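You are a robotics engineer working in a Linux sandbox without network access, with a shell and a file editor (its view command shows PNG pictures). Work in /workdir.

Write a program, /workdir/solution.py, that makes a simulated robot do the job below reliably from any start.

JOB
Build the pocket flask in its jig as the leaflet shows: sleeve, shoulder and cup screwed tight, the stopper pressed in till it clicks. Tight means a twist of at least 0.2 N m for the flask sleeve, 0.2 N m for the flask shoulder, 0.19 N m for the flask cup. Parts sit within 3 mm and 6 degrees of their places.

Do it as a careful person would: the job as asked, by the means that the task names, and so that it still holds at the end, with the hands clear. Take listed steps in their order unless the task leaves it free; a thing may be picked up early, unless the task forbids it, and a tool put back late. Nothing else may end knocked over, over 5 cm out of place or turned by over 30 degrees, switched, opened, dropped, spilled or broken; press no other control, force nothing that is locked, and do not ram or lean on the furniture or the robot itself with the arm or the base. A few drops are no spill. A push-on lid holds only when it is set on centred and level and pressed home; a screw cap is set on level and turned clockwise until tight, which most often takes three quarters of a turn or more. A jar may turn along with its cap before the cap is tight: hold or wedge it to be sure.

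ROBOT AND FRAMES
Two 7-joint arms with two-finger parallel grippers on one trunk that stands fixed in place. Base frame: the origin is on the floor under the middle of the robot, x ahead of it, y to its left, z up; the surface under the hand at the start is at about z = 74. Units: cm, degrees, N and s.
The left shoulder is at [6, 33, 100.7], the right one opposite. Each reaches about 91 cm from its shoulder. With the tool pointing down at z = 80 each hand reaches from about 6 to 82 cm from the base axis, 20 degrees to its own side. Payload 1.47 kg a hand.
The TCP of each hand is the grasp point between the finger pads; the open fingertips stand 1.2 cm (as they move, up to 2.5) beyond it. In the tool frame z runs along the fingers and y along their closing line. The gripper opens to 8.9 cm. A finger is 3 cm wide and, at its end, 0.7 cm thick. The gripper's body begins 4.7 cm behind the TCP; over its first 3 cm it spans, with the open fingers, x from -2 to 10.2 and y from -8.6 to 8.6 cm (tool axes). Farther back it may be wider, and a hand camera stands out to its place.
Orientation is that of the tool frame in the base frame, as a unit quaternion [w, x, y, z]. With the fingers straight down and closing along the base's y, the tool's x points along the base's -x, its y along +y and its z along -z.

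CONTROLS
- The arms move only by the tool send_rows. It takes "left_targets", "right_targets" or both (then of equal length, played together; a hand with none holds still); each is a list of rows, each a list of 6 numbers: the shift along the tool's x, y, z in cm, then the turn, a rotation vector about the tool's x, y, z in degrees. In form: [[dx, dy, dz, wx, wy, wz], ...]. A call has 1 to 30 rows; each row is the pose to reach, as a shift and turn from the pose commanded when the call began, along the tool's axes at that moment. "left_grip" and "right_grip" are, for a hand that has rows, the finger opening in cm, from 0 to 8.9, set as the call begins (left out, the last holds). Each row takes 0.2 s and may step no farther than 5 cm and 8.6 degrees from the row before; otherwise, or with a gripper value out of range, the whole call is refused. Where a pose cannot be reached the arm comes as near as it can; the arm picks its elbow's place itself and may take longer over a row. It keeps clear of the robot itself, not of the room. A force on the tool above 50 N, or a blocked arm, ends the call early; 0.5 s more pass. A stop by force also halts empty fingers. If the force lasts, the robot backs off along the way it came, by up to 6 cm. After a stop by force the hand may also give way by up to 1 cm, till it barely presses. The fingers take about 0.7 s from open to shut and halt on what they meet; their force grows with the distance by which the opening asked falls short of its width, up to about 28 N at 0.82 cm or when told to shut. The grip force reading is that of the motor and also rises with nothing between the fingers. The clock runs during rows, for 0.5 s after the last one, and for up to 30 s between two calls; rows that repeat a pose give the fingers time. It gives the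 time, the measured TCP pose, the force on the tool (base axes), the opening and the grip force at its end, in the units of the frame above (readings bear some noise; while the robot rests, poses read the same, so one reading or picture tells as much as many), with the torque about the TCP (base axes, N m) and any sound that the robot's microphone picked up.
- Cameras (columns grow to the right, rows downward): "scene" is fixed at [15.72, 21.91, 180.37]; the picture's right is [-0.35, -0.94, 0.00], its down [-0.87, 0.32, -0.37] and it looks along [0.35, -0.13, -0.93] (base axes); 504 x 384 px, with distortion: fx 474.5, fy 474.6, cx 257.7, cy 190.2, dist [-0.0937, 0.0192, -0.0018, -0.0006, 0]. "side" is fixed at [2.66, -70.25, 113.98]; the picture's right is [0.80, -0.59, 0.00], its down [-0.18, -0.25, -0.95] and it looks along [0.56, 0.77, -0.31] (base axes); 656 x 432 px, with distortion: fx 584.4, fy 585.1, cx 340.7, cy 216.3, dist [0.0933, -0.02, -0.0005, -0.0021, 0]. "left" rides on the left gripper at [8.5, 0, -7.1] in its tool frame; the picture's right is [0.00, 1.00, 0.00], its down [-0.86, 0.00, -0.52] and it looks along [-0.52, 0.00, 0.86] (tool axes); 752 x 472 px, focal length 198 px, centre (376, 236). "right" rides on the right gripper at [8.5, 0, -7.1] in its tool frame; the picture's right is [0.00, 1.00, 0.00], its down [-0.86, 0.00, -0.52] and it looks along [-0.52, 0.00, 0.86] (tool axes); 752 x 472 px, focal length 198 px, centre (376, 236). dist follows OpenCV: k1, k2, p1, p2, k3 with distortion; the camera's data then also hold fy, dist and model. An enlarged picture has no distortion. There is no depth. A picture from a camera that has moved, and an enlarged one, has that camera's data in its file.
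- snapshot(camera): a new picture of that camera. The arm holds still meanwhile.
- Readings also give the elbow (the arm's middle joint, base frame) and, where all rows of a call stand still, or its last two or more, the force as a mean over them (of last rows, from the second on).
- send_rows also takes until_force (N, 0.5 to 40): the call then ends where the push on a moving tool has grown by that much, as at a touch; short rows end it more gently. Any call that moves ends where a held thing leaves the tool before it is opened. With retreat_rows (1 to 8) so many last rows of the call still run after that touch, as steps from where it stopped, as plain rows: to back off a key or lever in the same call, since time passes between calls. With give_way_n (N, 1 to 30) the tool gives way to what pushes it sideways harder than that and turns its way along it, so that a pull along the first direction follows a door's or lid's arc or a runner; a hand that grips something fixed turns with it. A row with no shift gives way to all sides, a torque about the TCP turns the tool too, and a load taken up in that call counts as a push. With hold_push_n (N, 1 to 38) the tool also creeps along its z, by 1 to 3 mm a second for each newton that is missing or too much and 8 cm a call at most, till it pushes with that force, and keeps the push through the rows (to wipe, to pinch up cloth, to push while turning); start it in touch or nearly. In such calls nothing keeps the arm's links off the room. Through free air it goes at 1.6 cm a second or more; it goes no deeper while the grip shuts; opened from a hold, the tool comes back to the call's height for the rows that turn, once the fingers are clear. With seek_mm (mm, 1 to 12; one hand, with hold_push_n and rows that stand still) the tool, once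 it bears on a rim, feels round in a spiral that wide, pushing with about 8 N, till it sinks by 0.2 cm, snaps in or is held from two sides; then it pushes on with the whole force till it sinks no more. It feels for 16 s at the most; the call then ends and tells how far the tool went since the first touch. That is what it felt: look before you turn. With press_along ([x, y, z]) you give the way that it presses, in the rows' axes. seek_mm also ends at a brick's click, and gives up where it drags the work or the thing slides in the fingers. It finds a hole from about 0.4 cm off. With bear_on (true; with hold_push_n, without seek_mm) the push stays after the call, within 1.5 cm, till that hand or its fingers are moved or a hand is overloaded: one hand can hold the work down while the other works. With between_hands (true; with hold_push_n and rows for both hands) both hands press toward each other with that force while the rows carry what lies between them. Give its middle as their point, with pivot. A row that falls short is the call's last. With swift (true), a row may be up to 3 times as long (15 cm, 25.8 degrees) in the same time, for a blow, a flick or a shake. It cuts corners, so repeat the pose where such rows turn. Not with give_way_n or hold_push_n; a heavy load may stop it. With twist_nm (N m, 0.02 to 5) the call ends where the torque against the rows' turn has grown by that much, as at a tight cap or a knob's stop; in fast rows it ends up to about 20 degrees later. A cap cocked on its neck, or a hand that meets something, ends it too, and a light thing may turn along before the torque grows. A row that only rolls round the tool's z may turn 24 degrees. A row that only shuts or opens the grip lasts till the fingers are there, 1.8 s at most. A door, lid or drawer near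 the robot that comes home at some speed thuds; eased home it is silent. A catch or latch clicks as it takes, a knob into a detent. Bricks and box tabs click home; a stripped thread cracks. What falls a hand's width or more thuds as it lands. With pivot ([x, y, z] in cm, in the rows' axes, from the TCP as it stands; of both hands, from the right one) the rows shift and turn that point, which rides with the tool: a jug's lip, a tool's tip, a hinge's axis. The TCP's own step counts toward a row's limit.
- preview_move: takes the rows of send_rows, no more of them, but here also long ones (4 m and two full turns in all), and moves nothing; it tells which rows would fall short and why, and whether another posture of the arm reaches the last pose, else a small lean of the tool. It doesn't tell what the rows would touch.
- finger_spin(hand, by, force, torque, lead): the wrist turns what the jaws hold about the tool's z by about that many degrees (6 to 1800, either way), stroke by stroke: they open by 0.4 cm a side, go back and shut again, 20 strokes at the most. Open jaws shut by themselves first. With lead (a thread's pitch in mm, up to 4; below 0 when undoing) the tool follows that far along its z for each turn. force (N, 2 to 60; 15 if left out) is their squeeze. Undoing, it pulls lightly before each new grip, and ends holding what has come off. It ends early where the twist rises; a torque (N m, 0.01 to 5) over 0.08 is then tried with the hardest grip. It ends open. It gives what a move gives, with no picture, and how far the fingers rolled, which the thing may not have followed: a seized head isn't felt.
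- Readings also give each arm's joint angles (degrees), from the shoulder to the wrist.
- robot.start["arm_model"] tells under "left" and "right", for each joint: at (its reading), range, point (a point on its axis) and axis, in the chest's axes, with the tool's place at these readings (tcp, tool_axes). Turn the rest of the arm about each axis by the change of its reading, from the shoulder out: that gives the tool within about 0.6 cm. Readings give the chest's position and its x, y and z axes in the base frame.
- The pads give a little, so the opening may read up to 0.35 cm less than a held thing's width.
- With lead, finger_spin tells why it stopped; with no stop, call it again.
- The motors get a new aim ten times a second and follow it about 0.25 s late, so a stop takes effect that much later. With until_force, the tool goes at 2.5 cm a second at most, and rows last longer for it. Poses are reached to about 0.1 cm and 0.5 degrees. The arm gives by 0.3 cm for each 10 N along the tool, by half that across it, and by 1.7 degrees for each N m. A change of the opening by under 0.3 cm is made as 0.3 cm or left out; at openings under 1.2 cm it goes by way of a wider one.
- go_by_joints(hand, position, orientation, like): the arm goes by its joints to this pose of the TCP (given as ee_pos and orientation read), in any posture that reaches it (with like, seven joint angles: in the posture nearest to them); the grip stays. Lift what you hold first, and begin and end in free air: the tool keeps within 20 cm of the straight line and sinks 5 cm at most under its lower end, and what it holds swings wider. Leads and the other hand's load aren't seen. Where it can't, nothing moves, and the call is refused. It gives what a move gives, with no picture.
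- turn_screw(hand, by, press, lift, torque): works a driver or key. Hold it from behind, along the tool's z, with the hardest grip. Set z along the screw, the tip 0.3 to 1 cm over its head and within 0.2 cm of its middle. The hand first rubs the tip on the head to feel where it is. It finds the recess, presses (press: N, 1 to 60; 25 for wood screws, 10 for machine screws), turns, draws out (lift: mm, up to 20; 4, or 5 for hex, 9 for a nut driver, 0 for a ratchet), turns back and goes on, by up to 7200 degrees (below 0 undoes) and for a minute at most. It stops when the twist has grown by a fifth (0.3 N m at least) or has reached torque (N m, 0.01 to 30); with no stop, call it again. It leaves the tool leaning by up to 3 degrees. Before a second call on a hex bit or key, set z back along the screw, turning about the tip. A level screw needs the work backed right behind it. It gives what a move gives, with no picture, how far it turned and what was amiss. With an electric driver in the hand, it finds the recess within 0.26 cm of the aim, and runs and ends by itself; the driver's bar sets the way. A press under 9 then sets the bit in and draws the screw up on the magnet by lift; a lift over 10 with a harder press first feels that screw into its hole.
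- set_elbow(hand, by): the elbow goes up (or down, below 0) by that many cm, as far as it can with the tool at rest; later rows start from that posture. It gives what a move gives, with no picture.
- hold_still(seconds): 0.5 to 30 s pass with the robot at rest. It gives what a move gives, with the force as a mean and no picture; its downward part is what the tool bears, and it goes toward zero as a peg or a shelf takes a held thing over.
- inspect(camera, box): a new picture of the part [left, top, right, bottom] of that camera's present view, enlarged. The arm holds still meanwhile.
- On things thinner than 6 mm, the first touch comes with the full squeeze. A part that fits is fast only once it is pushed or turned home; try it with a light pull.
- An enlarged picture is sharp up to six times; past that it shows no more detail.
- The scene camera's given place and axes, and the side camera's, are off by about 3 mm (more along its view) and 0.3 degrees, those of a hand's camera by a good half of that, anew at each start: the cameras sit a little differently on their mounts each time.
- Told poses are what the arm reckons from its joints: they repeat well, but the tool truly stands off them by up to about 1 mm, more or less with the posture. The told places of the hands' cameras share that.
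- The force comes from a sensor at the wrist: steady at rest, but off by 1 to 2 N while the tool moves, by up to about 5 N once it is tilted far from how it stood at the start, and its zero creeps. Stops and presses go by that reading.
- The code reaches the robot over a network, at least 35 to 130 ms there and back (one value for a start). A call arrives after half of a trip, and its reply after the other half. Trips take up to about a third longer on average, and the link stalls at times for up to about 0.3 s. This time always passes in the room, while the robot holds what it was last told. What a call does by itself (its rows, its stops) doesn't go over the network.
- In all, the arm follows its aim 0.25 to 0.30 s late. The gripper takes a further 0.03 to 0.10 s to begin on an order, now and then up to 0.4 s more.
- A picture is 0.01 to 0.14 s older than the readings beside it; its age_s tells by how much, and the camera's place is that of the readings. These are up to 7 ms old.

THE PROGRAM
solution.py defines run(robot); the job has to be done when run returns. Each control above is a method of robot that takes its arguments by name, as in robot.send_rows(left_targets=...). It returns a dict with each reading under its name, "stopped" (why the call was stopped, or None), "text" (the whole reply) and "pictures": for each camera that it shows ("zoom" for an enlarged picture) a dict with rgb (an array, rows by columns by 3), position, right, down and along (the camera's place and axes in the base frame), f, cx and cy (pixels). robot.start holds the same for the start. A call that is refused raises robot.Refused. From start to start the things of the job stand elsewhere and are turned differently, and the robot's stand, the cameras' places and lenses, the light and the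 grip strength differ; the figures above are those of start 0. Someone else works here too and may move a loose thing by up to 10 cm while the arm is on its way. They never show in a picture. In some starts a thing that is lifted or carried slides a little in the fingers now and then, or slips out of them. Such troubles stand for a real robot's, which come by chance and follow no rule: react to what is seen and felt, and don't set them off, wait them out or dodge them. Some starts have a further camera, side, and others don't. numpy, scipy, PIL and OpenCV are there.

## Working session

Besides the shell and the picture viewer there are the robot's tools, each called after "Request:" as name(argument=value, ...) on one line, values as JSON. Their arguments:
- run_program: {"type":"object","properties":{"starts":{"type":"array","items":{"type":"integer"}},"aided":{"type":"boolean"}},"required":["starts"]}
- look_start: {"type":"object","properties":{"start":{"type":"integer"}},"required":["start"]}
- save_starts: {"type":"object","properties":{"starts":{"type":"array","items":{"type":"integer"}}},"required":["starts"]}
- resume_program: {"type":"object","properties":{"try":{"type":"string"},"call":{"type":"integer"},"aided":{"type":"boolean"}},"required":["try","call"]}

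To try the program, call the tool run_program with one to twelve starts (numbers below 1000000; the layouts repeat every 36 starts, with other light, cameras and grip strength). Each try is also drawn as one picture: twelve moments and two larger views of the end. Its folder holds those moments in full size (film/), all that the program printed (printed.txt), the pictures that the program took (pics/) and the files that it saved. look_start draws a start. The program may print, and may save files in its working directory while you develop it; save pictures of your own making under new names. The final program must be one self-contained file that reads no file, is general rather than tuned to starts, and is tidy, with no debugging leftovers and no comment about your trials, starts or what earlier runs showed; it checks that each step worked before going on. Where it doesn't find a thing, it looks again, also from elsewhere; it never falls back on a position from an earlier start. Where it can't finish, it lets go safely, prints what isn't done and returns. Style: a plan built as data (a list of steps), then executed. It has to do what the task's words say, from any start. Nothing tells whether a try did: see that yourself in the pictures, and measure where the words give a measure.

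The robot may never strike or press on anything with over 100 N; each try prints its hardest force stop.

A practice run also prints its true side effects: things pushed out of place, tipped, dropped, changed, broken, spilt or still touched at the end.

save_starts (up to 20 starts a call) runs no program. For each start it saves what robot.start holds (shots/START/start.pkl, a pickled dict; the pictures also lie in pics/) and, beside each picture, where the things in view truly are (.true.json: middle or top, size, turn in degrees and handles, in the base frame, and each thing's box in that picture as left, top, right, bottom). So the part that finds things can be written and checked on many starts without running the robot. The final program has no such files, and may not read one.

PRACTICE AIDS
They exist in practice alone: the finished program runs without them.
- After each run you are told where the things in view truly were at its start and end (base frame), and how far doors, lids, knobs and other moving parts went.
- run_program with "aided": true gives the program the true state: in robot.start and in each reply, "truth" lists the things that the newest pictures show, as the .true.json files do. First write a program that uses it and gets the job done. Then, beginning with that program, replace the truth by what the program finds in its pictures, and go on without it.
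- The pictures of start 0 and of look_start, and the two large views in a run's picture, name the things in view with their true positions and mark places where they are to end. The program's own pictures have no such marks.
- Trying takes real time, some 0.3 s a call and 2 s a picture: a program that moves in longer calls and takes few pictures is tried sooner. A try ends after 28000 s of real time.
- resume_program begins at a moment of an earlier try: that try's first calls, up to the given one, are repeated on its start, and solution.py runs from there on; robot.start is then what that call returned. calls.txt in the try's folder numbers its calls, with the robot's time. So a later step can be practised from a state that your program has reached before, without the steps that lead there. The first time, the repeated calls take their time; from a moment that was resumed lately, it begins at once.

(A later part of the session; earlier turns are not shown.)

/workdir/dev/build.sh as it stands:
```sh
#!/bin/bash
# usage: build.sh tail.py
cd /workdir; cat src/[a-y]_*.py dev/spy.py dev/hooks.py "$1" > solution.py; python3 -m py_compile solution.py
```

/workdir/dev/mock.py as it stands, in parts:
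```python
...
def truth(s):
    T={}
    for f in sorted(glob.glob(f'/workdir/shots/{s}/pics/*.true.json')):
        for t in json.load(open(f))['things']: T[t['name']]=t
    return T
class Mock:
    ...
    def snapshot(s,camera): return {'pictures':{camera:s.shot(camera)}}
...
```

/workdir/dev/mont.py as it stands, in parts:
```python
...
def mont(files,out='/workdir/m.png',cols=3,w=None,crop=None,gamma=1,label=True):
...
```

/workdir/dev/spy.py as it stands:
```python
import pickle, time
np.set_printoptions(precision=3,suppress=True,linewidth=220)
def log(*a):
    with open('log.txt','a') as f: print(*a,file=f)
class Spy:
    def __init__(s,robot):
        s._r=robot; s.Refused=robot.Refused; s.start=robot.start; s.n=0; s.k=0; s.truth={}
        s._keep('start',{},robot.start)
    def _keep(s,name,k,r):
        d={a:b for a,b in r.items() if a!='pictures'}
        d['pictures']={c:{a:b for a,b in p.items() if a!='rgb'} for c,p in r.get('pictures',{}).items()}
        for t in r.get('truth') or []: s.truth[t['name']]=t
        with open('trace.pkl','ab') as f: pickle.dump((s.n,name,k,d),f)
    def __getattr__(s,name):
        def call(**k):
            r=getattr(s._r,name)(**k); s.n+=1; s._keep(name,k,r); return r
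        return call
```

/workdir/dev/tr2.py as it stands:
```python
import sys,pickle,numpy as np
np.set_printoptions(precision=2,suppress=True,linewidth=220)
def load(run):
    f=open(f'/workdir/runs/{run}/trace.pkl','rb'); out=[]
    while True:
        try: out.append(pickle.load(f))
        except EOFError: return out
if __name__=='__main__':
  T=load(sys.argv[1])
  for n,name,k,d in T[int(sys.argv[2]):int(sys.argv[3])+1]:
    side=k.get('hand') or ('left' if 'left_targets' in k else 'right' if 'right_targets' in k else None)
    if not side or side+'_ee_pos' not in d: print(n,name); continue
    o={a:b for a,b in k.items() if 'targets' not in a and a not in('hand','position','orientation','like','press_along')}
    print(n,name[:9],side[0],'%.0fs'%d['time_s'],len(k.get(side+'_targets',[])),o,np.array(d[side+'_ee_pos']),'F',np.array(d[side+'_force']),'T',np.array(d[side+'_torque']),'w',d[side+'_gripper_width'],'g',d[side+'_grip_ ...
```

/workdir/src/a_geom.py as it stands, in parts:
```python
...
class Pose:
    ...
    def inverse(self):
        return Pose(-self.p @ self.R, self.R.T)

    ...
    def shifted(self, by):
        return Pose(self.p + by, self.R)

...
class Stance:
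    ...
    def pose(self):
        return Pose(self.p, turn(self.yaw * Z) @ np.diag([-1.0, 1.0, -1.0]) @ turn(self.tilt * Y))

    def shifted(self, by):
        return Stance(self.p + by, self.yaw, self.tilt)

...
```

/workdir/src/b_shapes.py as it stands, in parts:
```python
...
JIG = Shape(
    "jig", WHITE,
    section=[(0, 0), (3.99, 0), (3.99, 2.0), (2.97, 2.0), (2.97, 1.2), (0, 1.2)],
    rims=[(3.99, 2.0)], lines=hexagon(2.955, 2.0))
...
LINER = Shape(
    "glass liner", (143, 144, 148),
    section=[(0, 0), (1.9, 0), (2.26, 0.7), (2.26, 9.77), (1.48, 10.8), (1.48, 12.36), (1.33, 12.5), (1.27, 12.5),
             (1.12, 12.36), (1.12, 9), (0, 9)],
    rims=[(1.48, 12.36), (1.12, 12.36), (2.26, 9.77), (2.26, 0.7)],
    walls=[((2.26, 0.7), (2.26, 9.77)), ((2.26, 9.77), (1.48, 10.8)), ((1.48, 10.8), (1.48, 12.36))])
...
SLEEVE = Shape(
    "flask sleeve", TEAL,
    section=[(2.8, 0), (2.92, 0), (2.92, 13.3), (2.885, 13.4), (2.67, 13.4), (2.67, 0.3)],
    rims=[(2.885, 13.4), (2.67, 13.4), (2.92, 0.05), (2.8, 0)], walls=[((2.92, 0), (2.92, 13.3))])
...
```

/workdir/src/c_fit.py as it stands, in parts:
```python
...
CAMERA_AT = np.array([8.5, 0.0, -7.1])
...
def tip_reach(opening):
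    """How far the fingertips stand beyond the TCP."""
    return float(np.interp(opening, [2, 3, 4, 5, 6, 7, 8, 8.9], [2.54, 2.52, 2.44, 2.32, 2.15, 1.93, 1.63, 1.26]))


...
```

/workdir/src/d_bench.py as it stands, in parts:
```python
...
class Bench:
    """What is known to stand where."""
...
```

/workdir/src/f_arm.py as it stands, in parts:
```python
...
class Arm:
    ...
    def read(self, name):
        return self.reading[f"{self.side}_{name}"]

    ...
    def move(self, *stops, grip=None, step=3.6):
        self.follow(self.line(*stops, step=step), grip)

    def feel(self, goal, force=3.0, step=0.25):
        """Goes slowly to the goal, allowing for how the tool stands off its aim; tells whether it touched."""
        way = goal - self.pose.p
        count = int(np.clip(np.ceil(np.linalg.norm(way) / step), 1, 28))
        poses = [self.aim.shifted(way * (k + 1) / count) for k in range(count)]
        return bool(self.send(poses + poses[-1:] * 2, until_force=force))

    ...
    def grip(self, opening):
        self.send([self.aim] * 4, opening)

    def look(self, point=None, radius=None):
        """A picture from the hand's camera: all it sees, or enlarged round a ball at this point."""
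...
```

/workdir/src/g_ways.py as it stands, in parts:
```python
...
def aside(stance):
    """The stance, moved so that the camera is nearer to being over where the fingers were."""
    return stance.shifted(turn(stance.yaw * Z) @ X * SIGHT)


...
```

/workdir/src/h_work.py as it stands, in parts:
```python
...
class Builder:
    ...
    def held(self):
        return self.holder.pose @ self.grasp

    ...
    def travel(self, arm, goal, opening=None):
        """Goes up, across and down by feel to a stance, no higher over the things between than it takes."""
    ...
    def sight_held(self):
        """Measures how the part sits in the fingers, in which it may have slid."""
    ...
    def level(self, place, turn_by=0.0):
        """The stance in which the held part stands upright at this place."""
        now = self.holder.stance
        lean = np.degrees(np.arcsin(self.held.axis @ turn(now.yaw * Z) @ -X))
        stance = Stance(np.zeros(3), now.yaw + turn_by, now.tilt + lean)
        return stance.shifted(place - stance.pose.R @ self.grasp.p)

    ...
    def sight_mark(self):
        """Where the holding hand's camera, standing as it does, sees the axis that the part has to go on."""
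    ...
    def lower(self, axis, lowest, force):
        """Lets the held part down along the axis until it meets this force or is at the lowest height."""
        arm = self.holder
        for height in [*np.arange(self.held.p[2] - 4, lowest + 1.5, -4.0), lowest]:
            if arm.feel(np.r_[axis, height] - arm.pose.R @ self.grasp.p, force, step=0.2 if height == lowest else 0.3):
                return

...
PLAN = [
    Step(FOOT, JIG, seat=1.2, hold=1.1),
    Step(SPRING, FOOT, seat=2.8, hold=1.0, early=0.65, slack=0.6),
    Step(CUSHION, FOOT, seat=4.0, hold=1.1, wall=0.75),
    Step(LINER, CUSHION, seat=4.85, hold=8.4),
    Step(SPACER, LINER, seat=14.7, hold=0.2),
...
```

```bash
cd /workdir/dev; python3 tr2.py 016_start16 170 188 | cut -c1-230; python3 - <<'E'
from tr2 import load
T=load('016_start16'); d=T[0][3]; print(d.keys()); print(d['arm_model']['left']); print(T[176][3].keys())
E
grep -v "fit k" ../runs/016_start16/log.txt | sed -n 1,6p | cut -c1-200; grep "calib\|mount" ../runs/016_start16/log.txt | cut -c1-200
```

```text
170 send_rows l 441s 6 {} [66.45  8.97 95.47] F [-0.2 -0.9 -0.4] T [ 0.13 -0.03  0.01] w 6.99 g 0.0  
171 inspect
172 inspect
173 send_rows l 445s 12 {'left_grip': 5.300000000000001} [53.63 38.24 95.45] F [ 0.1 -0.8 -0.1] T [0.12 0.   0.01] w 5.27 g 0.0  
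174 send_rows l 452s 7 {'until_force': 5} [53.65 38.25 79.42] F [-0.2 -0.9 -0.1] T [ 0.12 -0.04  0.01] w 5.27 g 0.2  
175 inspect
176 send_rows l 454s 3 {} [53.72 38.16 77.89] F [-0.1 -0.8 -0.2] T [ 0.11 -0.02  0.01] w 5.27 g 0.1  
177 send_rows l 456s 5 {'until_force': 4} [53.69 38.2  76.67] F [-0.1 -0.8 -0.2] T [ 0.12 -0.02  0.01] w 5.27 g 0.1  
178 send_rows l 457s 4 {'left_grip': 2.8000000000000003} [53.68 38.21 76.7 ] F [-0.7 -0.3  1.4] T [ 0.1  -0.02  0.01] w 2.83 g 1.3  
179 send_rows l 459s 5 {} [53.7  38.18 79.63] F [-0.2 -0.7 -0.2] T [ 0.11 -0.03  0.  ] w 2.83 g 0.7  
180 send_rows l 463s 15 {} [62.93 13.2  95.76] F [-0.2 -0.8 -0.3] T [ 0.12 -0.04  0.01] w 2.83 g 0.6  
181 inspect
182 inspect
183 send_rows l 465s 7 {} [66.42  8.97 94.7 ] F [-0.1 -0.7 -0.2] T [ 0.11 -0.02  0.  ] w 2.83 g 1.2  
184 send_rows l 467s 8 {'until_force': 3.0} [66.58  9.   93.87] F [-0.1 -0.8 -0.3] T [ 0.11 -0.02  0.01] w 2.83 g 0.5 stopped in row 7 (left hand): the force on the tool changed  
185 send_rows l 469s 4 {'left_grip': 4.9} [66.59  8.99 93.9 ] F [-0.1 -0.7 -0.1] T [ 0.09 -0.02  0.  ] w 4.91 g 0.1  
186 send_rows l 470s 4 {} [66.57  9.   96.62] F [-0.3 -0.8 -0.2] T [ 0.12 -0.05  0.  ] w 4.91 g 0.1  
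187 inspect
188 inspect
dict_keys(['stopped', 'text', 'time_s', 'left_ee_pos', 'left_orientation', 'left_force', 'left_torque', 'left_gripper_width', 'left_grip_force', 'left_joint angles', 'left_elbow', 'right_ee_pos', 'right_orientation', 'right_force', 'right_torque', 'right_gripper_width', 'right_grip_force', 'right_joint angles', 'right_elbow', 'chest position', 'chest axes', 'truth', 'arm_model', 'pictures'])
{'at': [37.82, -19.2, -14.41, 115.39, -4.67, 83.27, -155.27], 'range': [[-175.0, 175.0], [-116.0, 118.0], [-175.0, 175.0], [-3.0, 181.0], [-175.0, 175.0], [-95.0, 178.0], [-175.0, 175.0]], 'point': [[6.0, 33.0, 0.0], [6.0, 33.0, 0.0], [-1.61, 38.91, 27.67], [2.98, 37.0, 29.34], [34.96, 22.96, 33.0], [34.96, 22.96, 33.0], [41.86, 19.78, 23.3]], 'axis': [[0.0, 0.0, -1.0], [0.6132, 0.7899, 0.0], [0.2598, -0.2017, -0.9444], [0.4083, 0.9092, -0.0819], [-0.902, 0.4156, 0.1171], [0.4184, 0.9083, -0.001], [0.0004, 0.001, 1.0]], 'slides': [False, False, False, False, False, False, False], 'tcp': [41.86, 19.76, 8.32], 'tool_axes': [[-1.0, 0.0, 0.0004], [0.0, 1.0, -0.001], [-0.0004, -0.001, -1.0]]}
dict_keys(['stopped', 'text', 'time_s', 'left_ee_pos', 'left_orientation', 'left_force', 'left_mean force', 'left_torque', 'left_gripper_width', 'left_grip_force', 'left_joint angles', 'left_elbow', 'right_ee_pos', 'right_orientation', 'right_force', 'right_mean force', 'right_torque', 'right_gripper_width', 'right_grip_force', 'right_joint angles', 'right_elbow', "left joints allow a turn about the tool's z of", 'chest position', 'chest axes', 'truth', 'pictures'])
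 [34 81s] cal [66.486  8.984 74.   ] [ 0.091 -0.148  0.056]
 [41 108s] cal [66.503  8.989 74.   ] [ 0.197  0.102 -0.139]
 [46 123s] way flask foot left [  3.518  15.    180.    200.   ]
 [59 151s] put [0.056 0.041 1.204] [ 0.2 -0.3  0.3]
 [62 155s] check [ 0.014  0.04  -0.022] 0.6 0.9
 [63 155s] TRUTH after flask foot [66.5, 9.0, 76.8] 90.0 tilt 0 [75.2, 78.4]
    fit k001_031_jig_calibrate moved [-0.037 -0.025  0.074] tilt 0.0 yaw -0.1 match 0.99
    fit k002_034_jig_calibrate moved [ 0.01  -0.006  0.041] tilt 0.0 yaw -0.1 match 0.99
    fit k003_038_jig_calibrate moved [-0.016  0.05  -0.144] tilt 0.0 yaw 0.1 match 1.00
    fit k004_041_jig_calibrate moved [-0.051 -0.041 -0.133] tilt 0.0 yaw 0.1 match 0.95
```

```bash
cd /workdir/dev; cat > res.py <<'E'
# usage: res.py RUN  -> prints a preamble that lets a resumed program build a Builder
import sys
from tr2 import load
d=load(sys.argv[1])[0][3]
print('ARM_MODEL=%r'%d['arm_model'])
print('''
def resumed(robot,J,mounts,built):
    r=_spy[0]=Spy(robot); r.start=dict(robot.start); r.start['arm_model']=ARM_MODEL; r.start.setdefault('pictures',{})
    s=Builder(r); J=np.array(J,float); s.bench=Bench({JIG:Pose(J)},J[1]+54,J[1]-49,J[0]+21)
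    for a,m in zip(s.arms,mounts): a.axis=J; a.mount=CAMERA_AT+m
    for st in PLAN[:built]: s.bench.things[st.part]=Pose(J+st.seat*Z); s.built.append(st.part)
    return s
def tru(s,name,tag=''):
    s.robot.snapshot(camera='scene'); t=s.robot.truth[name]; s.note('T',tag,t['centre'],'tilt',t['tilt'],t['size'])
''')
E
python3 res.py 016_start16 > r16.py; cat > x1.py <<'E'
def run(robot):
    s=resumed(robot,[66.49,8.987,74],[[0.197,0.102,-0.139],[0.091,-0.148,0.056]],6); arm=s.arms[0]
    base=arm.stance
    for w in (3.7,3.65,3.6,3.5,3.3):
        arm.grip(w); s.note('grip',w,arm.opening,arm.read('grip_force'))
        try: arm.move(base.shifted(2*Z),step=1.0)
        except Trouble as t: s.note(t)
        pic=arm.look(arm.pose.p-2.2*Z,3); Image.fromarray(pic.rgb).save('z_%d.png'%(w*100)); tru(s,'neck seal',w)
        try: arm.move(base,step=1.0)
        except Trouble as t: s.note(t)
        arm.grip(5.0)
E
cat r16.py x1.py > /tmp/t.py; cd ..; dev/build.sh /tmp/t.py
```

```text
(no output)
```

Request:
resume_program(try="016_start16", call=177, aided=true)

```text
start 16: the program ran to its end; ended at 492 s after 30 calls; force stops 0; side effects: none; picture: runs/020_start16/film.png
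truly, at the start (base frame, cm): flask foot middle [82.9, 34.7, 75.6], turned 72.0 degrees; foot spring middle [51.3, -23.1, 74.8], turned -100.0 degrees; liner cushion middle [59.7, -2.7, 75.1], turned 49.0 degrees; slim glass liner middle [52.7, 7.7, 80.2], turned 101.0 degrees; spacer ring middle [66.6, 17.5, 74.6], turned -168.0 degrees; neck seal middle [53.6, 38.2, 74.4], turned -114.0 degrees; carrying ring middle [72.5, -15.6, 76.3], turned -90.0 degrees; inner beaker middle [79.6, 9.1, 75.3], turned -157.0 degrees; flask sleeve middle [67.8, 35.7, 76.9], turned -46.0 degrees; flask shoulder middle [62.9, -16.7, 76.0], turned -129.0 degrees; flask stopper middle [55.0, -29.5, 75.3], turned 155.0 degrees; flask cup middle [73.8, -26.0, 76.0], turned -158.0 degrees; temperature probe middle [47.7, -41.4, 74.7], turned 0.0 degrees; temperature probe middle [51.7, -42.6, 74.7], turned 0.0 degrees; temperature probe middle [55.7, -41.4, 74.7], turned 0.0 degrees; temperature probe middle [59.7, -42.6, 74.7], turned 0.0 degrees
truly, at the end (base frame, cm): flask foot middle [66.5, 9.0, 76.8], turned 89.0 degrees; foot spring middle [66.5, 9.0, 77.6], turned -161.0 degrees; liner cushion middle [66.4, 9.0, 79.1], turned 50.0 degrees; slim glass liner middle [66.4, 9.1, 85.1], turned 100.0 degrees; spacer ring middle [66.4, 9.0, 89.3], turned -170.0 degrees; neck seal middle [53.6, 38.1, 74.4], turned -123.0 degrees; carrying ring middle [72.5, -15.6, 76.3], turned -90.0 degrees; inner beaker middle [79.6, 9.1, 75.3], turned -157.0 degrees; flask sleeve middle [66.5, 9.0, 84.1], turned 128.0 degrees; flask shoulder middle [62.9, -16.7, 76.0], turned -129.0 degrees; flask stopper middle [55.0, -29.5, 75.3], turned 155.0 degrees; flask cup middle [73.8, -26.0,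 76.0], turned -158.0 degrees; temperature probe middle [47.7, -41.4, 74.7], turned 0.0 degrees; temperature probe middle [51.7, -42.6, 74.7], turned 0.0 degrees; temperature probe middle [55.7, -41.4, 74.7], turned 0.0 degrees; temperature probe middle [59.7, -42.6, 74.7], turned 0.0 degrees
```

```bash
cd /workdir; cat runs/020_start16/log.txt; cd dev; python3 tr2.py 020_start16 1 30 | grep -v inspect | cut -c1-200; cat mont.py; python3 -c "
from mont import mont
import glob,numpy as np
from PIL import Image
mont([np.array(Image.open(f))[:,126:626] for f in sorted(glob.glob('../runs/020_start16/z_*.png'))[::-1]],cols=3)"
```

```text
 [1 457s] grip 3.7 3.67 0.0
 [4 459s] T 3.7 [53.6, 38.2, 76.4] tilt 0 [3.7, 3.7, 0.9]
 [7 464s] grip 3.65 3.67 0.2
 [10 466s] T 3.65 [53.6, 38.2, 74.4] tilt 0 [3.7, 3.7, 0.9]
 [13 471s] grip 3.6 3.59 0.1
 [16 472s] T 3.6 [53.6, 38.3, 74.4] tilt 0 [3.7, 3.7, 0.9]
 [19 479s] grip 3.5 3.53 0.3
 [22 480s] T 3.5 [53.6, 38.3, 74.4] tilt 0 [3.7, 3.7, 0.9]
 [25 486s] grip 3.3 3.32 0.9
 [28 487s] T 3.3 [53.6, 38.1, 74.4] tilt 0 [3.7, 3.7, 0.9]
1 send_rows l 457s 4 {'left_grip': 3.7} [53.68 38.22 76.68] F [-0.2 -0.7 -0.2] T [ 0.12 -0.04  0.01] w 3.67 g 0.0  
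2 send_rows l 459s 5 {} [53.64 38.22 78.61] F [-0.1 -0.8 -0.3] T [ 0.11 -0.03  0.  ] w 3.67 g 0.3  
4 snapshot
5 send_rows l 461s 4 {} [53.65 38.22 76.68] F [-0.3 -0.7 -0.3] T [ 0.11 -0.04  0.01] w 3.67 g 0.1  
6 send_rows l 462s 4 {'left_grip': 5.0} [53.65 38.22 76.68] F [-0.3 -0.8 -0.3] T [ 0.11 -0.04  0.01] w 5.0 g 0.1  
7 send_rows l 464s 4 {'left_grip': 3.65} [53.65 38.22 76.68] F [-0.3 -1.  -0.3] T [ 0.14 -0.04  0.01] w 3.67 g 0.2  
8 send_rows l 466s 5 {} [53.7  38.19 78.68] F [-0.3 -0.8 -0.2] T [ 0.11 -0.05  0.  ] w 3.67 g 0.1  
10 snapshot
11 send_rows l 468s 5 {} [53.73 38.22 76.63] F [-0.1 -0.7 -0.1] T [ 0.11 -0.01  0.01] w 3.67 g 0.0  
12 send_rows l 469s 4 {'left_grip': 5.0} [53.66 38.12 76.66] F [-0.1 -0.7  0. ] T [ 0.1  -0.03  0.  ] w 5.0 g 0.0  
13 send_rows l 471s 4 {'left_grip': 3.6} [53.66 38.12 76.67] F [-0.3 -0.4  0.7] T [ 0.12 -0.06  0.  ] w 3.59 g 0.1  
14 send_rows l 472s 5 {} [53.7  38.25 78.7 ] F [-0.1 -0.6 -0.1] T [ 0.09 -0.03  0.  ] w 3.59 g 0.0  
16 snapshot
17 send_rows l 474s 5 {} [53.84 38.23 77.17] F [-2.5 -0.1  8.8] T [ 0.18 -0.1   0.03] w 3.72 g 2.3  
18 send_rows l 477s 4 {'left_grip': 5.0} [53.83 38.22 77.26] F [-0.1 -0.8 -0.2] T [ 0.12 -0.02  0.01] w 5.0 g 0.0  
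19 send_rows l 479s 4 {'left_grip': 3.5} [53.82 38.21 77.31] F [-0.7 -1.3  1.4] T [0.08 0.   0.01] w 3.53 g 0.3  
20 send_rows l 480s 4 {} [53.56 38.19 78.17] F [-0.2 -0.7 -0.3] T [ 0.1  -0.04  0.  ] w 3.53 g 0.1  
22 snapshot
23 send_rows l 482s 4 {} [53.73 38.19 76.66] F [ 0.  -0.7  0.1] T [ 0.11 -0.02  0.01] w 3.53 g 0.7  
24 send_rows l 484s 4 {'left_grip': 5.0} [53.66 38.19 76.68] F [-0.1 -0.7 -0.2] T [ 0.1  -0.03  0.01] w 4.96 g 0.1  
25 send_rows l 486s 4 {'left_grip': 3.3} [53.65 38.19 76.69] F [-0.3 -0.7 -0.1] T [ 0.1  -0.04  0.01] w 3.32 g 0.9  
26 send_rows l 487s 4 {} [53.65 38.18 78.68] F [-0.3 -0.6 -0.2] T [ 0.1  -0.06  0.  ] w 3.28 g 0.0  
28 snapshot
29 send_rows l 489s 5 {} [53.72 38.22 77.31] F [-5.7  0.3 14.3] T [-0.03  0.29 -0.07] w 3.36 g 3.0  
30 send_rows l 492s 4 {'left_grip': 5.0} [53.7  38.19 77.34] F [-0.2 -0.8 -0.1] T [ 0.12 -0.03  0.01] w 4.96 g 0.0  
import sys
from PIL import Image, ImageDraw
def mont(files,out='/workdir/m.png',cols=3,w=None,crop=None,gamma=1,label=True):
    ims=[Image.open(f).convert('RGB') if isinstance(f,str) else Image.fromarray(f) for f in files]
    if crop: ims=[i.crop((int(i.width*crop),0,int(i.width*(1-crop)),i.height)) for i in ims]
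    if w: ims=[i.resize((w,int(i.height*w/i.width)),Image.LANCZOS) for i in ims]
    if gamma!=1: ims=[i.point(lambda v:int(255*(v/255)**gamma)) for i in ims]
    W=max(i.width for i in ims);H=max(i.height for i in ims)
    M=Image.new('RGB',(W*cols,H*((len(ims)+cols-1)//cols)))
    for k,i in enumerate(ims):
        if label and isinstance(files[k],str): ImageDraw.Draw(i).text((3,3),files[k].split('/')[-1],fill=(255,255,0))
        M.paste(i,(W*(k%cols),H*(k//cols)))
    M.save(out)
```

View /workdir/m.png

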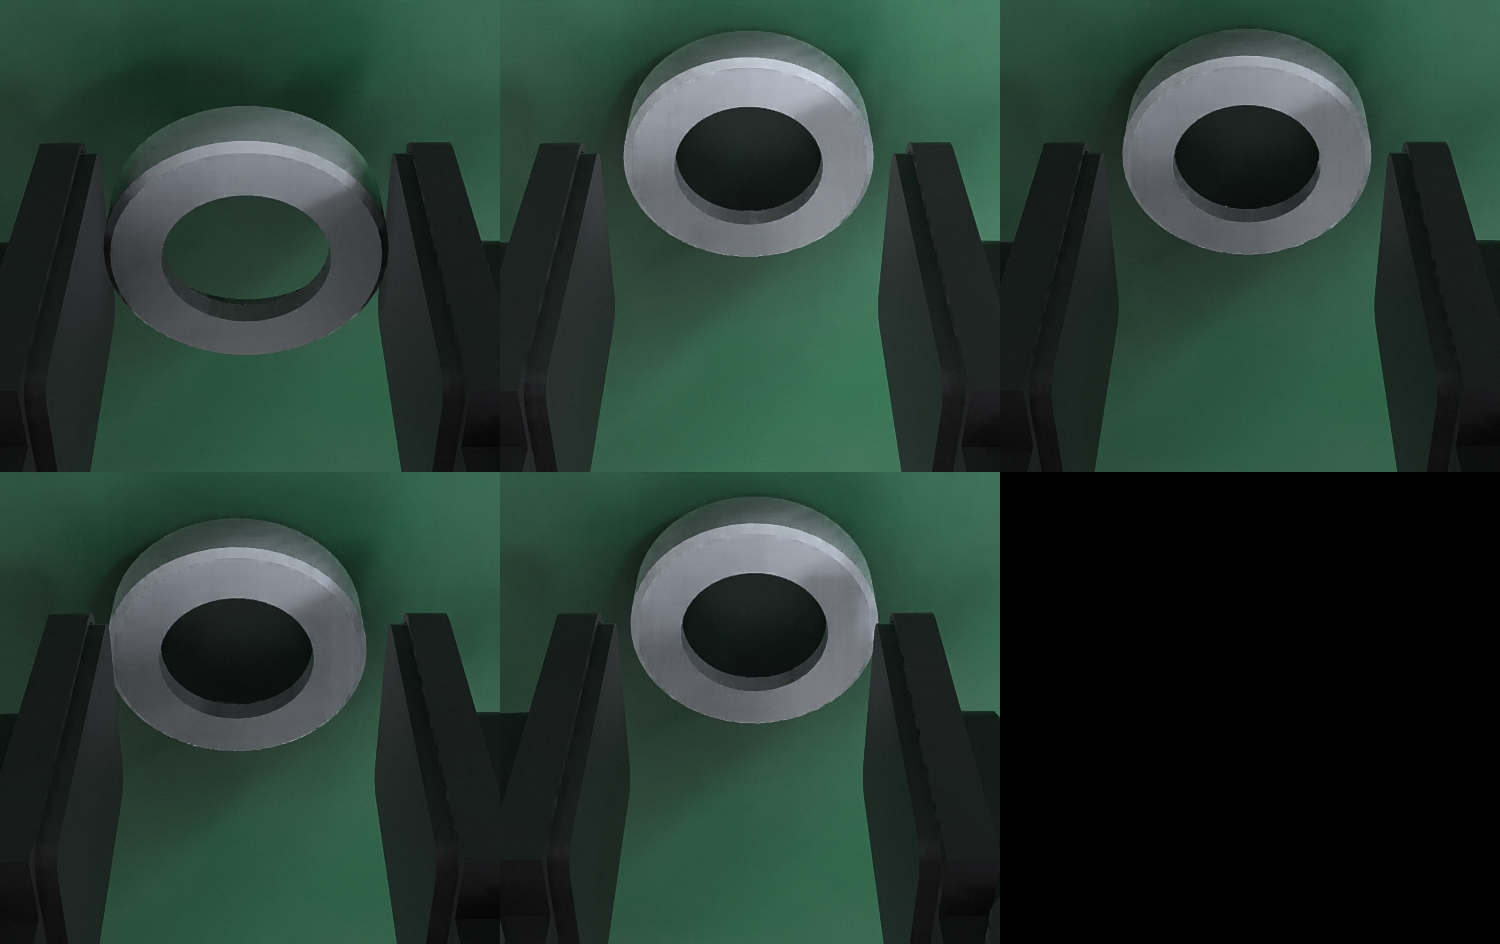

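```bash
cd /workdir/dev; cat > x2.py <<'E'
def shot(s,arm,tag,p=None):
    pic=arm.look(arm.axis+17.4*Z if p is None else p,3); Image.fromarray(pic.rgb).save('z_%03d_%s.png'%(s.robot.n,tag)); tru(s,'neck seal',tag); return pic
def run(robot):
    s=resumed(robot,[66.49,8.987,74],[[0.197,0.102,-0.139],[0.091,-0.148,0.056]],6); arm=s.arms[0]; step=PLAN[6]
    s.grasp=arm.pose.inverse@Pose(np.r_[arm.pose.p[:2],74]); arm.grip(2.8); s.holder,s.load=arm,step
    arm.move(arm.stance.shifted(3*Z),step=1)
    over=step.stance(Pose(np.r_[arm.axis[:2],s.bench.top+1.7]),130,0)
    for trial,off in enumerate([(0,0),(.15,0),(-.15,0),(0,.15),(0,-.15),(.25,0)]):
        s.travel(arm,aside(over))
        try: s.sight_held()
        except Trouble as t: s.note(t); tru(s,'neck seal'); return
        step.mark=SLEEVE; a1=s.sight_mark(); step.mark=LINER; axis=s.sight_mark(); s.note('axes',a1-arm.axis[:2],axis-arm.axis[:2])
        axis=axis+(arm.pose.R@np.r_[off,0])[:2]
        stance=s.level(np.r_[axis,s.bench.top+0.6]); arm.move(stance.shifted(1.1*Z),stance,step=1.5)
        s.lower(axis,91.37,3); s.note('put',off,s.held.p-arm.axis,arm.reading['stopped']); shot(s,arm,'hover')
        arm.grip(3.72); shot(s,arm,'round')
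        t=arm.feel(arm.pose.p-0.55*Z,3,0.15); s.note('down',t,arm.opening,arm.force); shot(s,arm,'down')
        low=arm.stance
        arm.grip(4.9); shot(s,arm,'open')
        arm.grip(3.6); s.note('regrip',arm.opening,arm.read('grip_force'))
        try: arm.move(low.shifted(0.75*Z),step=0.25)
        except Trouble as t: s.note(t)
        s.note('up',arm.opening,arm.read('grip_force')); arm.grip(2.8); shot(s,arm,'again')
        s.grasp=arm.pose.inverse@Pose(np.r_[axis,91.45]); arm.move(arm.stance.shifted(2*Z),step=1)
E
cat r16.py x2.py > /tmp/t.py; cd ..; dev/build.sh /tmp/t.py
```

```text
(no output)
```

Request:
resume_program(try="016_start16", call=177, aided=true)

```text
start 16: the program ran to its end; ended at 484 s after 29 calls; force stops 0; side effects: none; picture: runs/021_start16/film.png
truly, at the start (base frame, cm): flask foot middle [82.9, 34.7, 75.6], turned 72.0 degrees; foot spring middle [51.3, -23.1, 74.8], turned -100.0 degrees; liner cushion middle [59.7, -2.7, 75.1], turned 49.0 degrees; slim glass liner middle [52.7, 7.7, 80.2], turned 101.0 degrees; spacer ring middle [66.6, 17.5, 74.6], turned -168.0 degrees; neck seal middle [53.6, 38.2, 74.4], turned -114.0 degrees; carrying ring middle [72.5, -15.6, 76.3], turned -90.0 degrees; inner beaker middle [79.6, 9.1, 75.3], turned -157.0 degrees; flask sleeve middle [67.8, 35.7, 76.9], turned -46.0 degrees; flask shoulder middle [62.9, -16.7, 76.0], turned -129.0 degrees; flask stopper middle [55.0, -29.5, 75.3], turned 155.0 degrees; flask cup middle [73.8, -26.0, 76.0], turned -158.0 degrees; temperature probe middle [47.7, -41.4, 74.7], turned 0.0 degrees; temperature probe middle [51.7, -42.6, 74.7], turned 0.0 degrees; temperature probe middle [55.7, -41.4, 74.7], turned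 0.0 degrees; temperature probe middle [59.7, -42.6, 74.7], turned 0.0 degrees
truly, at the end (base frame, cm): flask foot middle [66.5, 9.0, 76.8], turned 89.0 degrees; slim glass liner middle [66.4, 9.1, 85.1], turned 100.0 degrees; neck seal middle [66.5, 9.2, 91.5], turned -112.0 degrees; carrying ring middle [72.5, -15.6, 76.3], turned -90.0 degrees; inner beaker middle [79.6, 9.1, 75.3], turned -157.0 degrees; flask sleeve middle [66.5, 9.0, 84.1], turned 128.0 degrees; flask shoulder middle [62.9, -16.7, 76.0], turned -129.0 degrees; flask stopper middle [55.0, -29.5, 75.3], turned 155.0 degrees; flask cup middle [73.8, -26.0, 76.0], turned -158.0 degrees; temperature probe middle [47.7, -41.4, 74.7], turned 0.0 degrees; temperature probe middle [51.7, -42.6, 74.7], turned 0.0 degrees; temperature probe middle [55.7, -41.4, 74.7], turned 0.0 degrees; temperature probe middle [59.7, -42.6, 74.7], turned 0.0 degrees; temperature probe middle [63.7, -41.4, 74.7], turned 0.0 degrees; leaflet middle [98.9, 7.7, 87.3], turned -87.0 degrees; test flask middle [74.5, -45.0, 83.9], turned -90.0 degrees
```

```bash
cd /workdir; cut -c1-170 runs/021_start16/log.txt; cd dev; cat > zz.py <<'E'
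import sys,glob
from mont import mont
fs=sorted(glob.glob('/workdir/runs/'+sys.argv[1]+'/z_*.png'))
mont(fs,cols=int(sys.argv[2]) if len(sys.argv)>2 else 5,crop=0.17,w=300)
E
python3 zz.py 021_start16
```

```text
    fit k001_004_neck_seal_sight_held moved [-0.021 -0.016 -0.088] tilt 0.0 yaw -7.1 match 0.94
    fit k002_005_flask_sleeve_sight_mark moved [-0.03  -0.002  0.   ] tilt 0.0 yaw 0.0 match 0.70
    fit k003_006_glass_liner_sight_mark moved [0.005 0.002 0.   ] tilt 0.0 yaw 0.0 match 0.63
 [6 462s] axes [ 0.02  -0.002] [0.005 0.002]
 [8 467s] put (0, 0) [ 0.018  0.052 17.362] None
 [10 467s] T hover [66.4, 9.1, 91.8] tilt 0 [3.7, 3.7, 0.9]
 [13 469s] T round [66.4, 9.1, 91.2] tilt 0 [3.7, 3.7, 0.9]
 [14 471s] down False 3.72 [-0.18 -0.62 -0.21]
 [16 471s] T down [66.4, 9.1, 91.2] tilt 0 [3.7, 3.7, 0.9]
 [19 473s] T open [66.4, 9.1, 91.2] tilt 0 [3.7, 3.7, 0.9]
 [20 475s] regrip 3.67 1.7
 [21 477s] up 3.67 0.9
 [24 479s] T again [66.7, 9.3, 91.4] tilt 8 [3.7, 3.7, 0.9]
    fit k004_028_neck_seal_sight_held moved [0. 0. 0.] tilt 0.0 yaw -7.1 match 0.00
    fit k005_028_neck_seal_sight_held moved [-0.046  0.013 -0.026] tilt 0.3 yaw -7.0 match 0.14
 [28 483s] it does not show between the fingers
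 [29 483s] T  [66.5, 9.2, 91.5] tilt 11 [3.7, 3.7, 0.9]
```

View /workdir/m.png

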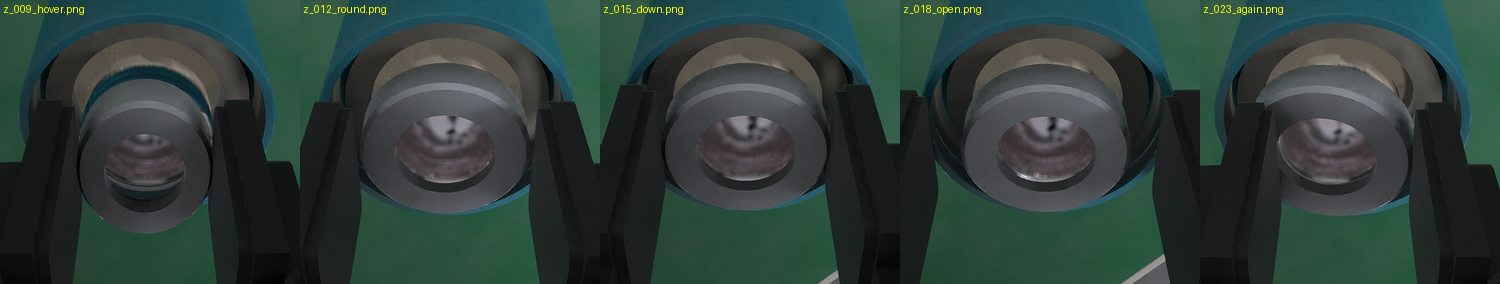

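```bash
cd /workdir/dev; cat > x3.py <<'E'
def shot(s,arm,tag,p=None):
    pic=arm.look(arm.axis+17.4*Z if p is None else p,3); Image.fromarray(pic.rgb).save('z_%03d_%s.png'%(s.robot.n,tag)); tru(s,'neck seal',tag); return pic
def run(robot):
    s=resumed(robot,[66.49,8.987,74],[[0.197,0.102,-0.139],[0.091,-0.148,0.056]],6); arm=s.arms[0]; step=PLAN[6]
    s.grasp=arm.pose.inverse@Pose(np.r_[arm.pose.p[:2],74]); arm.grip(2.8); s.holder,s.load=arm,step
    arm.move(arm.stance.shifted(3*Z),step=1)
    over=step.stance(Pose(np.r_[arm.axis[:2],s.bench.top+1.7]),130,0)
    s.travel(arm,aside(over)); s.sight_held()
    step.mark=LINER; axis0=s.sight_mark()
    axis=axis0+(arm.pose.R@np.r_[0.17,0,0])[:2]
    stance=s.level(np.r_[axis,s.bench.top+0.6]); arm.move(stance.shifted(1.1*Z),stance,step=1.5)
    s.lower(axis,91.37,3); s.note('put',s.held.p-arm.axis,arm.reading['stopped'])
    arm.grip(3.72); shot(s,arm,'round'); s.holder=None
    home=Pose(np.r_[axis0,90.75])
    for off in [None,(.3,0),(0,.45),(-.6,0),(.5,-.5),(0.9,0)]:
        if off:
            st=step.stance(home,130,0); arm.grip(5); arm.move(st,step=1); arm.grip(3.5)
            try: arm.move(st.shifted(.7*Z),st.shifted(.7*Z+arm.pose.R@np.r_[off,0]),step=0.35)
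            except Trouble as t: s.note(t)
            arm.grip(5.5); shot(s,arm,'off')
        for yaw in (130,70,190)[:3]:
            st=step.stance(home,yaw,0); arm.grip(6.5); arm.move(st.shifted(.5*Z),step=1); arm.feel(st.p); 
            for w in (5.2,4.4,3.75): arm.grip(w)
            s.note('closed',yaw,arm.opening,arm.read('grip_force'),arm.force); shot(s,arm,'y%d'%yaw)
        arm.grip(5); st=step.stance(home,130,0); arm.move(arm.stance.shifted(2*Z),st.shifted(2*Z),step=1); arm.grip(2.4)
        t=arm.feel(st.p+0.5*Z,4,0.15); s.note('press',t,arm.pose.p[2]-tip_reach(2.4)-74,arm.force); arm.move(st.shifted(2*Z),step=1); arm.grip(5); shot(s,arm,'pressed')
E
cat r16.py x3.py > /tmp/t.py; cd ..; dev/build.sh /tmp/t.py
```

```text
(no output)
```

Request:
resume_program(try="016_start16", call=177, aided=true)

```text
start 16: the program ran to its end; ended at 791 s after 237 calls; force stops 0; side effects: none; picture: runs/022_start16/film.png
truly, at the start (base frame, cm): flask foot middle [82.9, 34.7, 75.6], turned 72.0 degrees; foot spring middle [51.3, -23.1, 74.8], turned -100.0 degrees; liner cushion middle [59.7, -2.7, 75.1], turned 49.0 degrees; slim glass liner middle [52.7, 7.7, 80.2], turned 101.0 degrees; spacer ring middle [66.6, 17.5, 74.6], turned -168.0 degrees; neck seal middle [53.6, 38.2, 74.4], turned -114.0 degrees; carrying ring middle [72.5, -15.6, 76.3], turned -90.0 degrees; inner beaker middle [79.6, 9.1, 75.3], turned -157.0 degrees; flask sleeve middle [67.8, 35.7, 76.9], turned -46.0 degrees; flask shoulder middle [62.9, -16.7, 76.0], turned -129.0 degrees; flask stopper middle [55.0, -29.5, 75.3], turned 155.0 degrees; flask cup middle [73.8, -26.0, 76.0], turned -158.0 degrees; temperature probe middle [47.7, -41.4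, 74.7], turned 0.0 degrees; temperature probe middle [51.7, -42.6, 74.7], turned 0.0 degrees; temperature probe middle [55.7, -41.4, 74.7], turned 0.0 degrees; temperature probe middle [59.7, -42.6, 74.7], turned 0.0 degrees
truly, at the end (base frame, cm): flask foot middle [66.5, 9.0, 76.8], turned 89.0 degrees; slim glass liner middle [66.5, 9.0, 85.1], turned 99.0 degrees; spacer ring middle [66.5, 9.1, 89.3], turned -171.0 degrees; neck seal middle [67.1, 9.5, 91.3], turned -106.0 degrees; carrying ring middle [72.5, -15.6, 76.3], turned -90.0 degrees; inner beaker middle [79.6, 9.1, 75.3], turned -157.0 degrees; flask sleeve middle [66.5, 9.0, 84.1], turned 128.0 degrees; flask shoulder middle [62.9, -16.7, 76.0], turned -129.0 degrees; flask stopper middle [55.0, -29.5, 75.3], turned 155.0 degrees; flask cup middle [73.8, -26.0, 76.0], turned -158.0 degrees; temperature probe middle [47.7, -41.4, 74.7], turned 0.0 degrees; temperature probe middle [51.7, -42.6, 74.7], turned 0.0 degrees; temperature probe middle [55.7, -41.4, 74.7], turned 0.0 degrees; leaflet middle [98.9, 7.7, 87.3], turned -87.0 degrees; temperature probe middle [59.7, -42.6, 74.7], turned 0.0 degrees; temperature probe middle [63.7, -41.4, 74.7], turned 0.0 degrees
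```

```bash
cd /workdir; cut -c1-120 runs/022_start16/log.txt | sed 's/\[3.7, 3.7, 0.9\]//'; cd dev; python3 zz.py 022_start16
```

```text
    fit k001_004_neck_seal_sight_held moved [-0.032 -0.005 -0.064] tilt 0.0 yaw -7.3 match 0.95
    fit k002_005_glass_liner_sight_mark moved [-0.017  0.014  0.   ] tilt 0.0 yaw 0.0 match 0.53
 [7 467s] put [ 0.037 -0.137 17.346] None
 [10 468s] T round [66.4, 8.9, 91.4] tilt 10 
 [16 478s] closed 130 3.72 0.0 [-0.21 -0.65 -0.3 ]
 [18 478s] T y130 [66.5, 9.0, 91.2] tilt 0 
 [24 489s] closed 70 3.72 0.1 [-0.23 -0.67 -0.15]
 [26 489s] T y70 [66.5, 9.0, 91.2] tilt 0 
 [32 502s] closed 190 3.72 0.1 [-0.18 -0.69 -0.22]
 [34 502s] T y190 [66.5, 9.0, 91.2] tilt 0 
 [38 512s] press False 17.61800000000001 [-0.38 -0.76  2.65]
 [42 515s] T pressed [66.5, 9.0, 91.2] tilt 0 
 [49 524s] T off [66.5, 9.0, 91.2] tilt 0 
 [55 533s] closed 130 3.72 0.2 [-0.22 -0.58 -0.07]
 [57 533s] T y130 [66.4, 9.0, 91.2] tilt 0 
 [63 544s] closed 70 3.72 0.0 [-0.24 -0.69 -0.05]
 [65 544s] T y70 [66.4, 9.0, 91.2] tilt 0 
 [71 557s] closed 190 3.72 0.0 [-0.32 -0.56 -0.25]
 [73 557s] T y190 [66.4, 9.0, 91.2] tilt 0 
 [77 567s] press False 17.64800000000001 [-0.56 -0.72  2.61]
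 [81 570s] T pressed [66.5, 9.0, 91.2] tilt 0 
 [85 576s] stopped in row 6 (left hand): the held thing left the tool; the commanded pose is now the measured one
 [88 578s] T off [66.2, 8.8, 91.5] tilt 13 
 [94 588s] closed 130 3.76 0.3 [-0.46 -0.89  0.  ]
 [96 588s] T y130 [66.5, 9.0, 91.7] tilt 19 
 [102 599s] closed 70 3.76 0.0 [-0.17 -0.72 -0.1 ]
 [104 599s] T y70 [66.4, 8.9, 91.2] tilt 0 
 [110 612s] closed 190 3.8 0.1 [-0.4  -0.77 -0.03]
 [112 612s] T y190 [66.4, 8.9, 91.2] tilt 0 
 [116 622s] press True 17.64800000000001 [-0.17 -0.69  3.74]
 [120 625s] T pressed [66.4, 8.9, 91.2] tilt 0 
 [124 631s] stopped in row 3 (left hand): the held thing left the tool; the commanded pose is now the measured one
 [127 632s] T off [66.4, 9.0, 91.2] tilt 0 
 [133 642s] closed 130 3.72 0.1 [-0.15 -0.75 -0.06]
 [135 642s] T y130 [66.5, 9.1, 91.2] tilt 0 
 [141 654s] closed 70 3.72 0.0 [-0.06 -0.6  -0.08]
 [143 654s] T y70 [66.4, 9.0, 91.2] tilt 0 
 [149 666s] closed 190 3.72 0.1 [-0.18 -0.77 -0.1 ]
 [151 666s] T y190 [66.5, 8.9, 91.2] tilt 0 
 [155 676s] press False 17.608000000000004 [-0.3  -0.6   2.65]
 [159 679s] T pressed [66.5, 9.0, 91.2] tilt 0 
 [163 686s] stopped in row 8 (left hand): the held thing left the tool; the commanded pose is now the measured one
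 [166 688s] T off [67.1, 9.2, 91.4] tilt 26 
 [172 698s] closed 130 3.76 0.3 [ 0.02 -0.54  0.05]
 [174 698s] T y130 [66.9, 9.0, 91.6] tilt 40 
 [180 709s] closed 70 3.76 0.7 [ 0.02 -0.85 -0.15]
 [182 709s] T y70 [66.8, 9.3, 91.6] tilt 42 
 [188 722s] closed 190 3.76 0.0 [-0.27 -0.63 -0.11]
 [190 722s] T y190 [67.2, 9.1, 91.3] tilt 36 
 [194 732s] press False 17.378 [-0.2  -0.16  0.69]
 [198 735s] T pressed [67.1, 9.4, 91.3] tilt 43 
 [205 744s] T off [67.1, 9.4, 91.3] tilt 46 
 [211 753s] closed 130 3.76 0.1 [-0.08 -0.62 -0.04]
 [213 753s] T y130 [67.1, 9.4, 91.3] tilt 46 
 [219 765s] closed 70 3.8 0.3 [ 0.17 -0.93  0.02]
 [221 765s] T y70 [66.8, 9.6, 91.4] tilt 48 
 [227 778s] closed 190 3.8 0.1 [ 0.   -0.35  0.1 ]
 [229 778s] T y190 [67.2, 9.2, 91.5] tilt 49 
 [233 788s] press False 17.338000000000008 [ 0.04 -0.47  0.1 ]
 [237 791s] T pressed [67.1, 9.5, 91.3] tilt 46 
```

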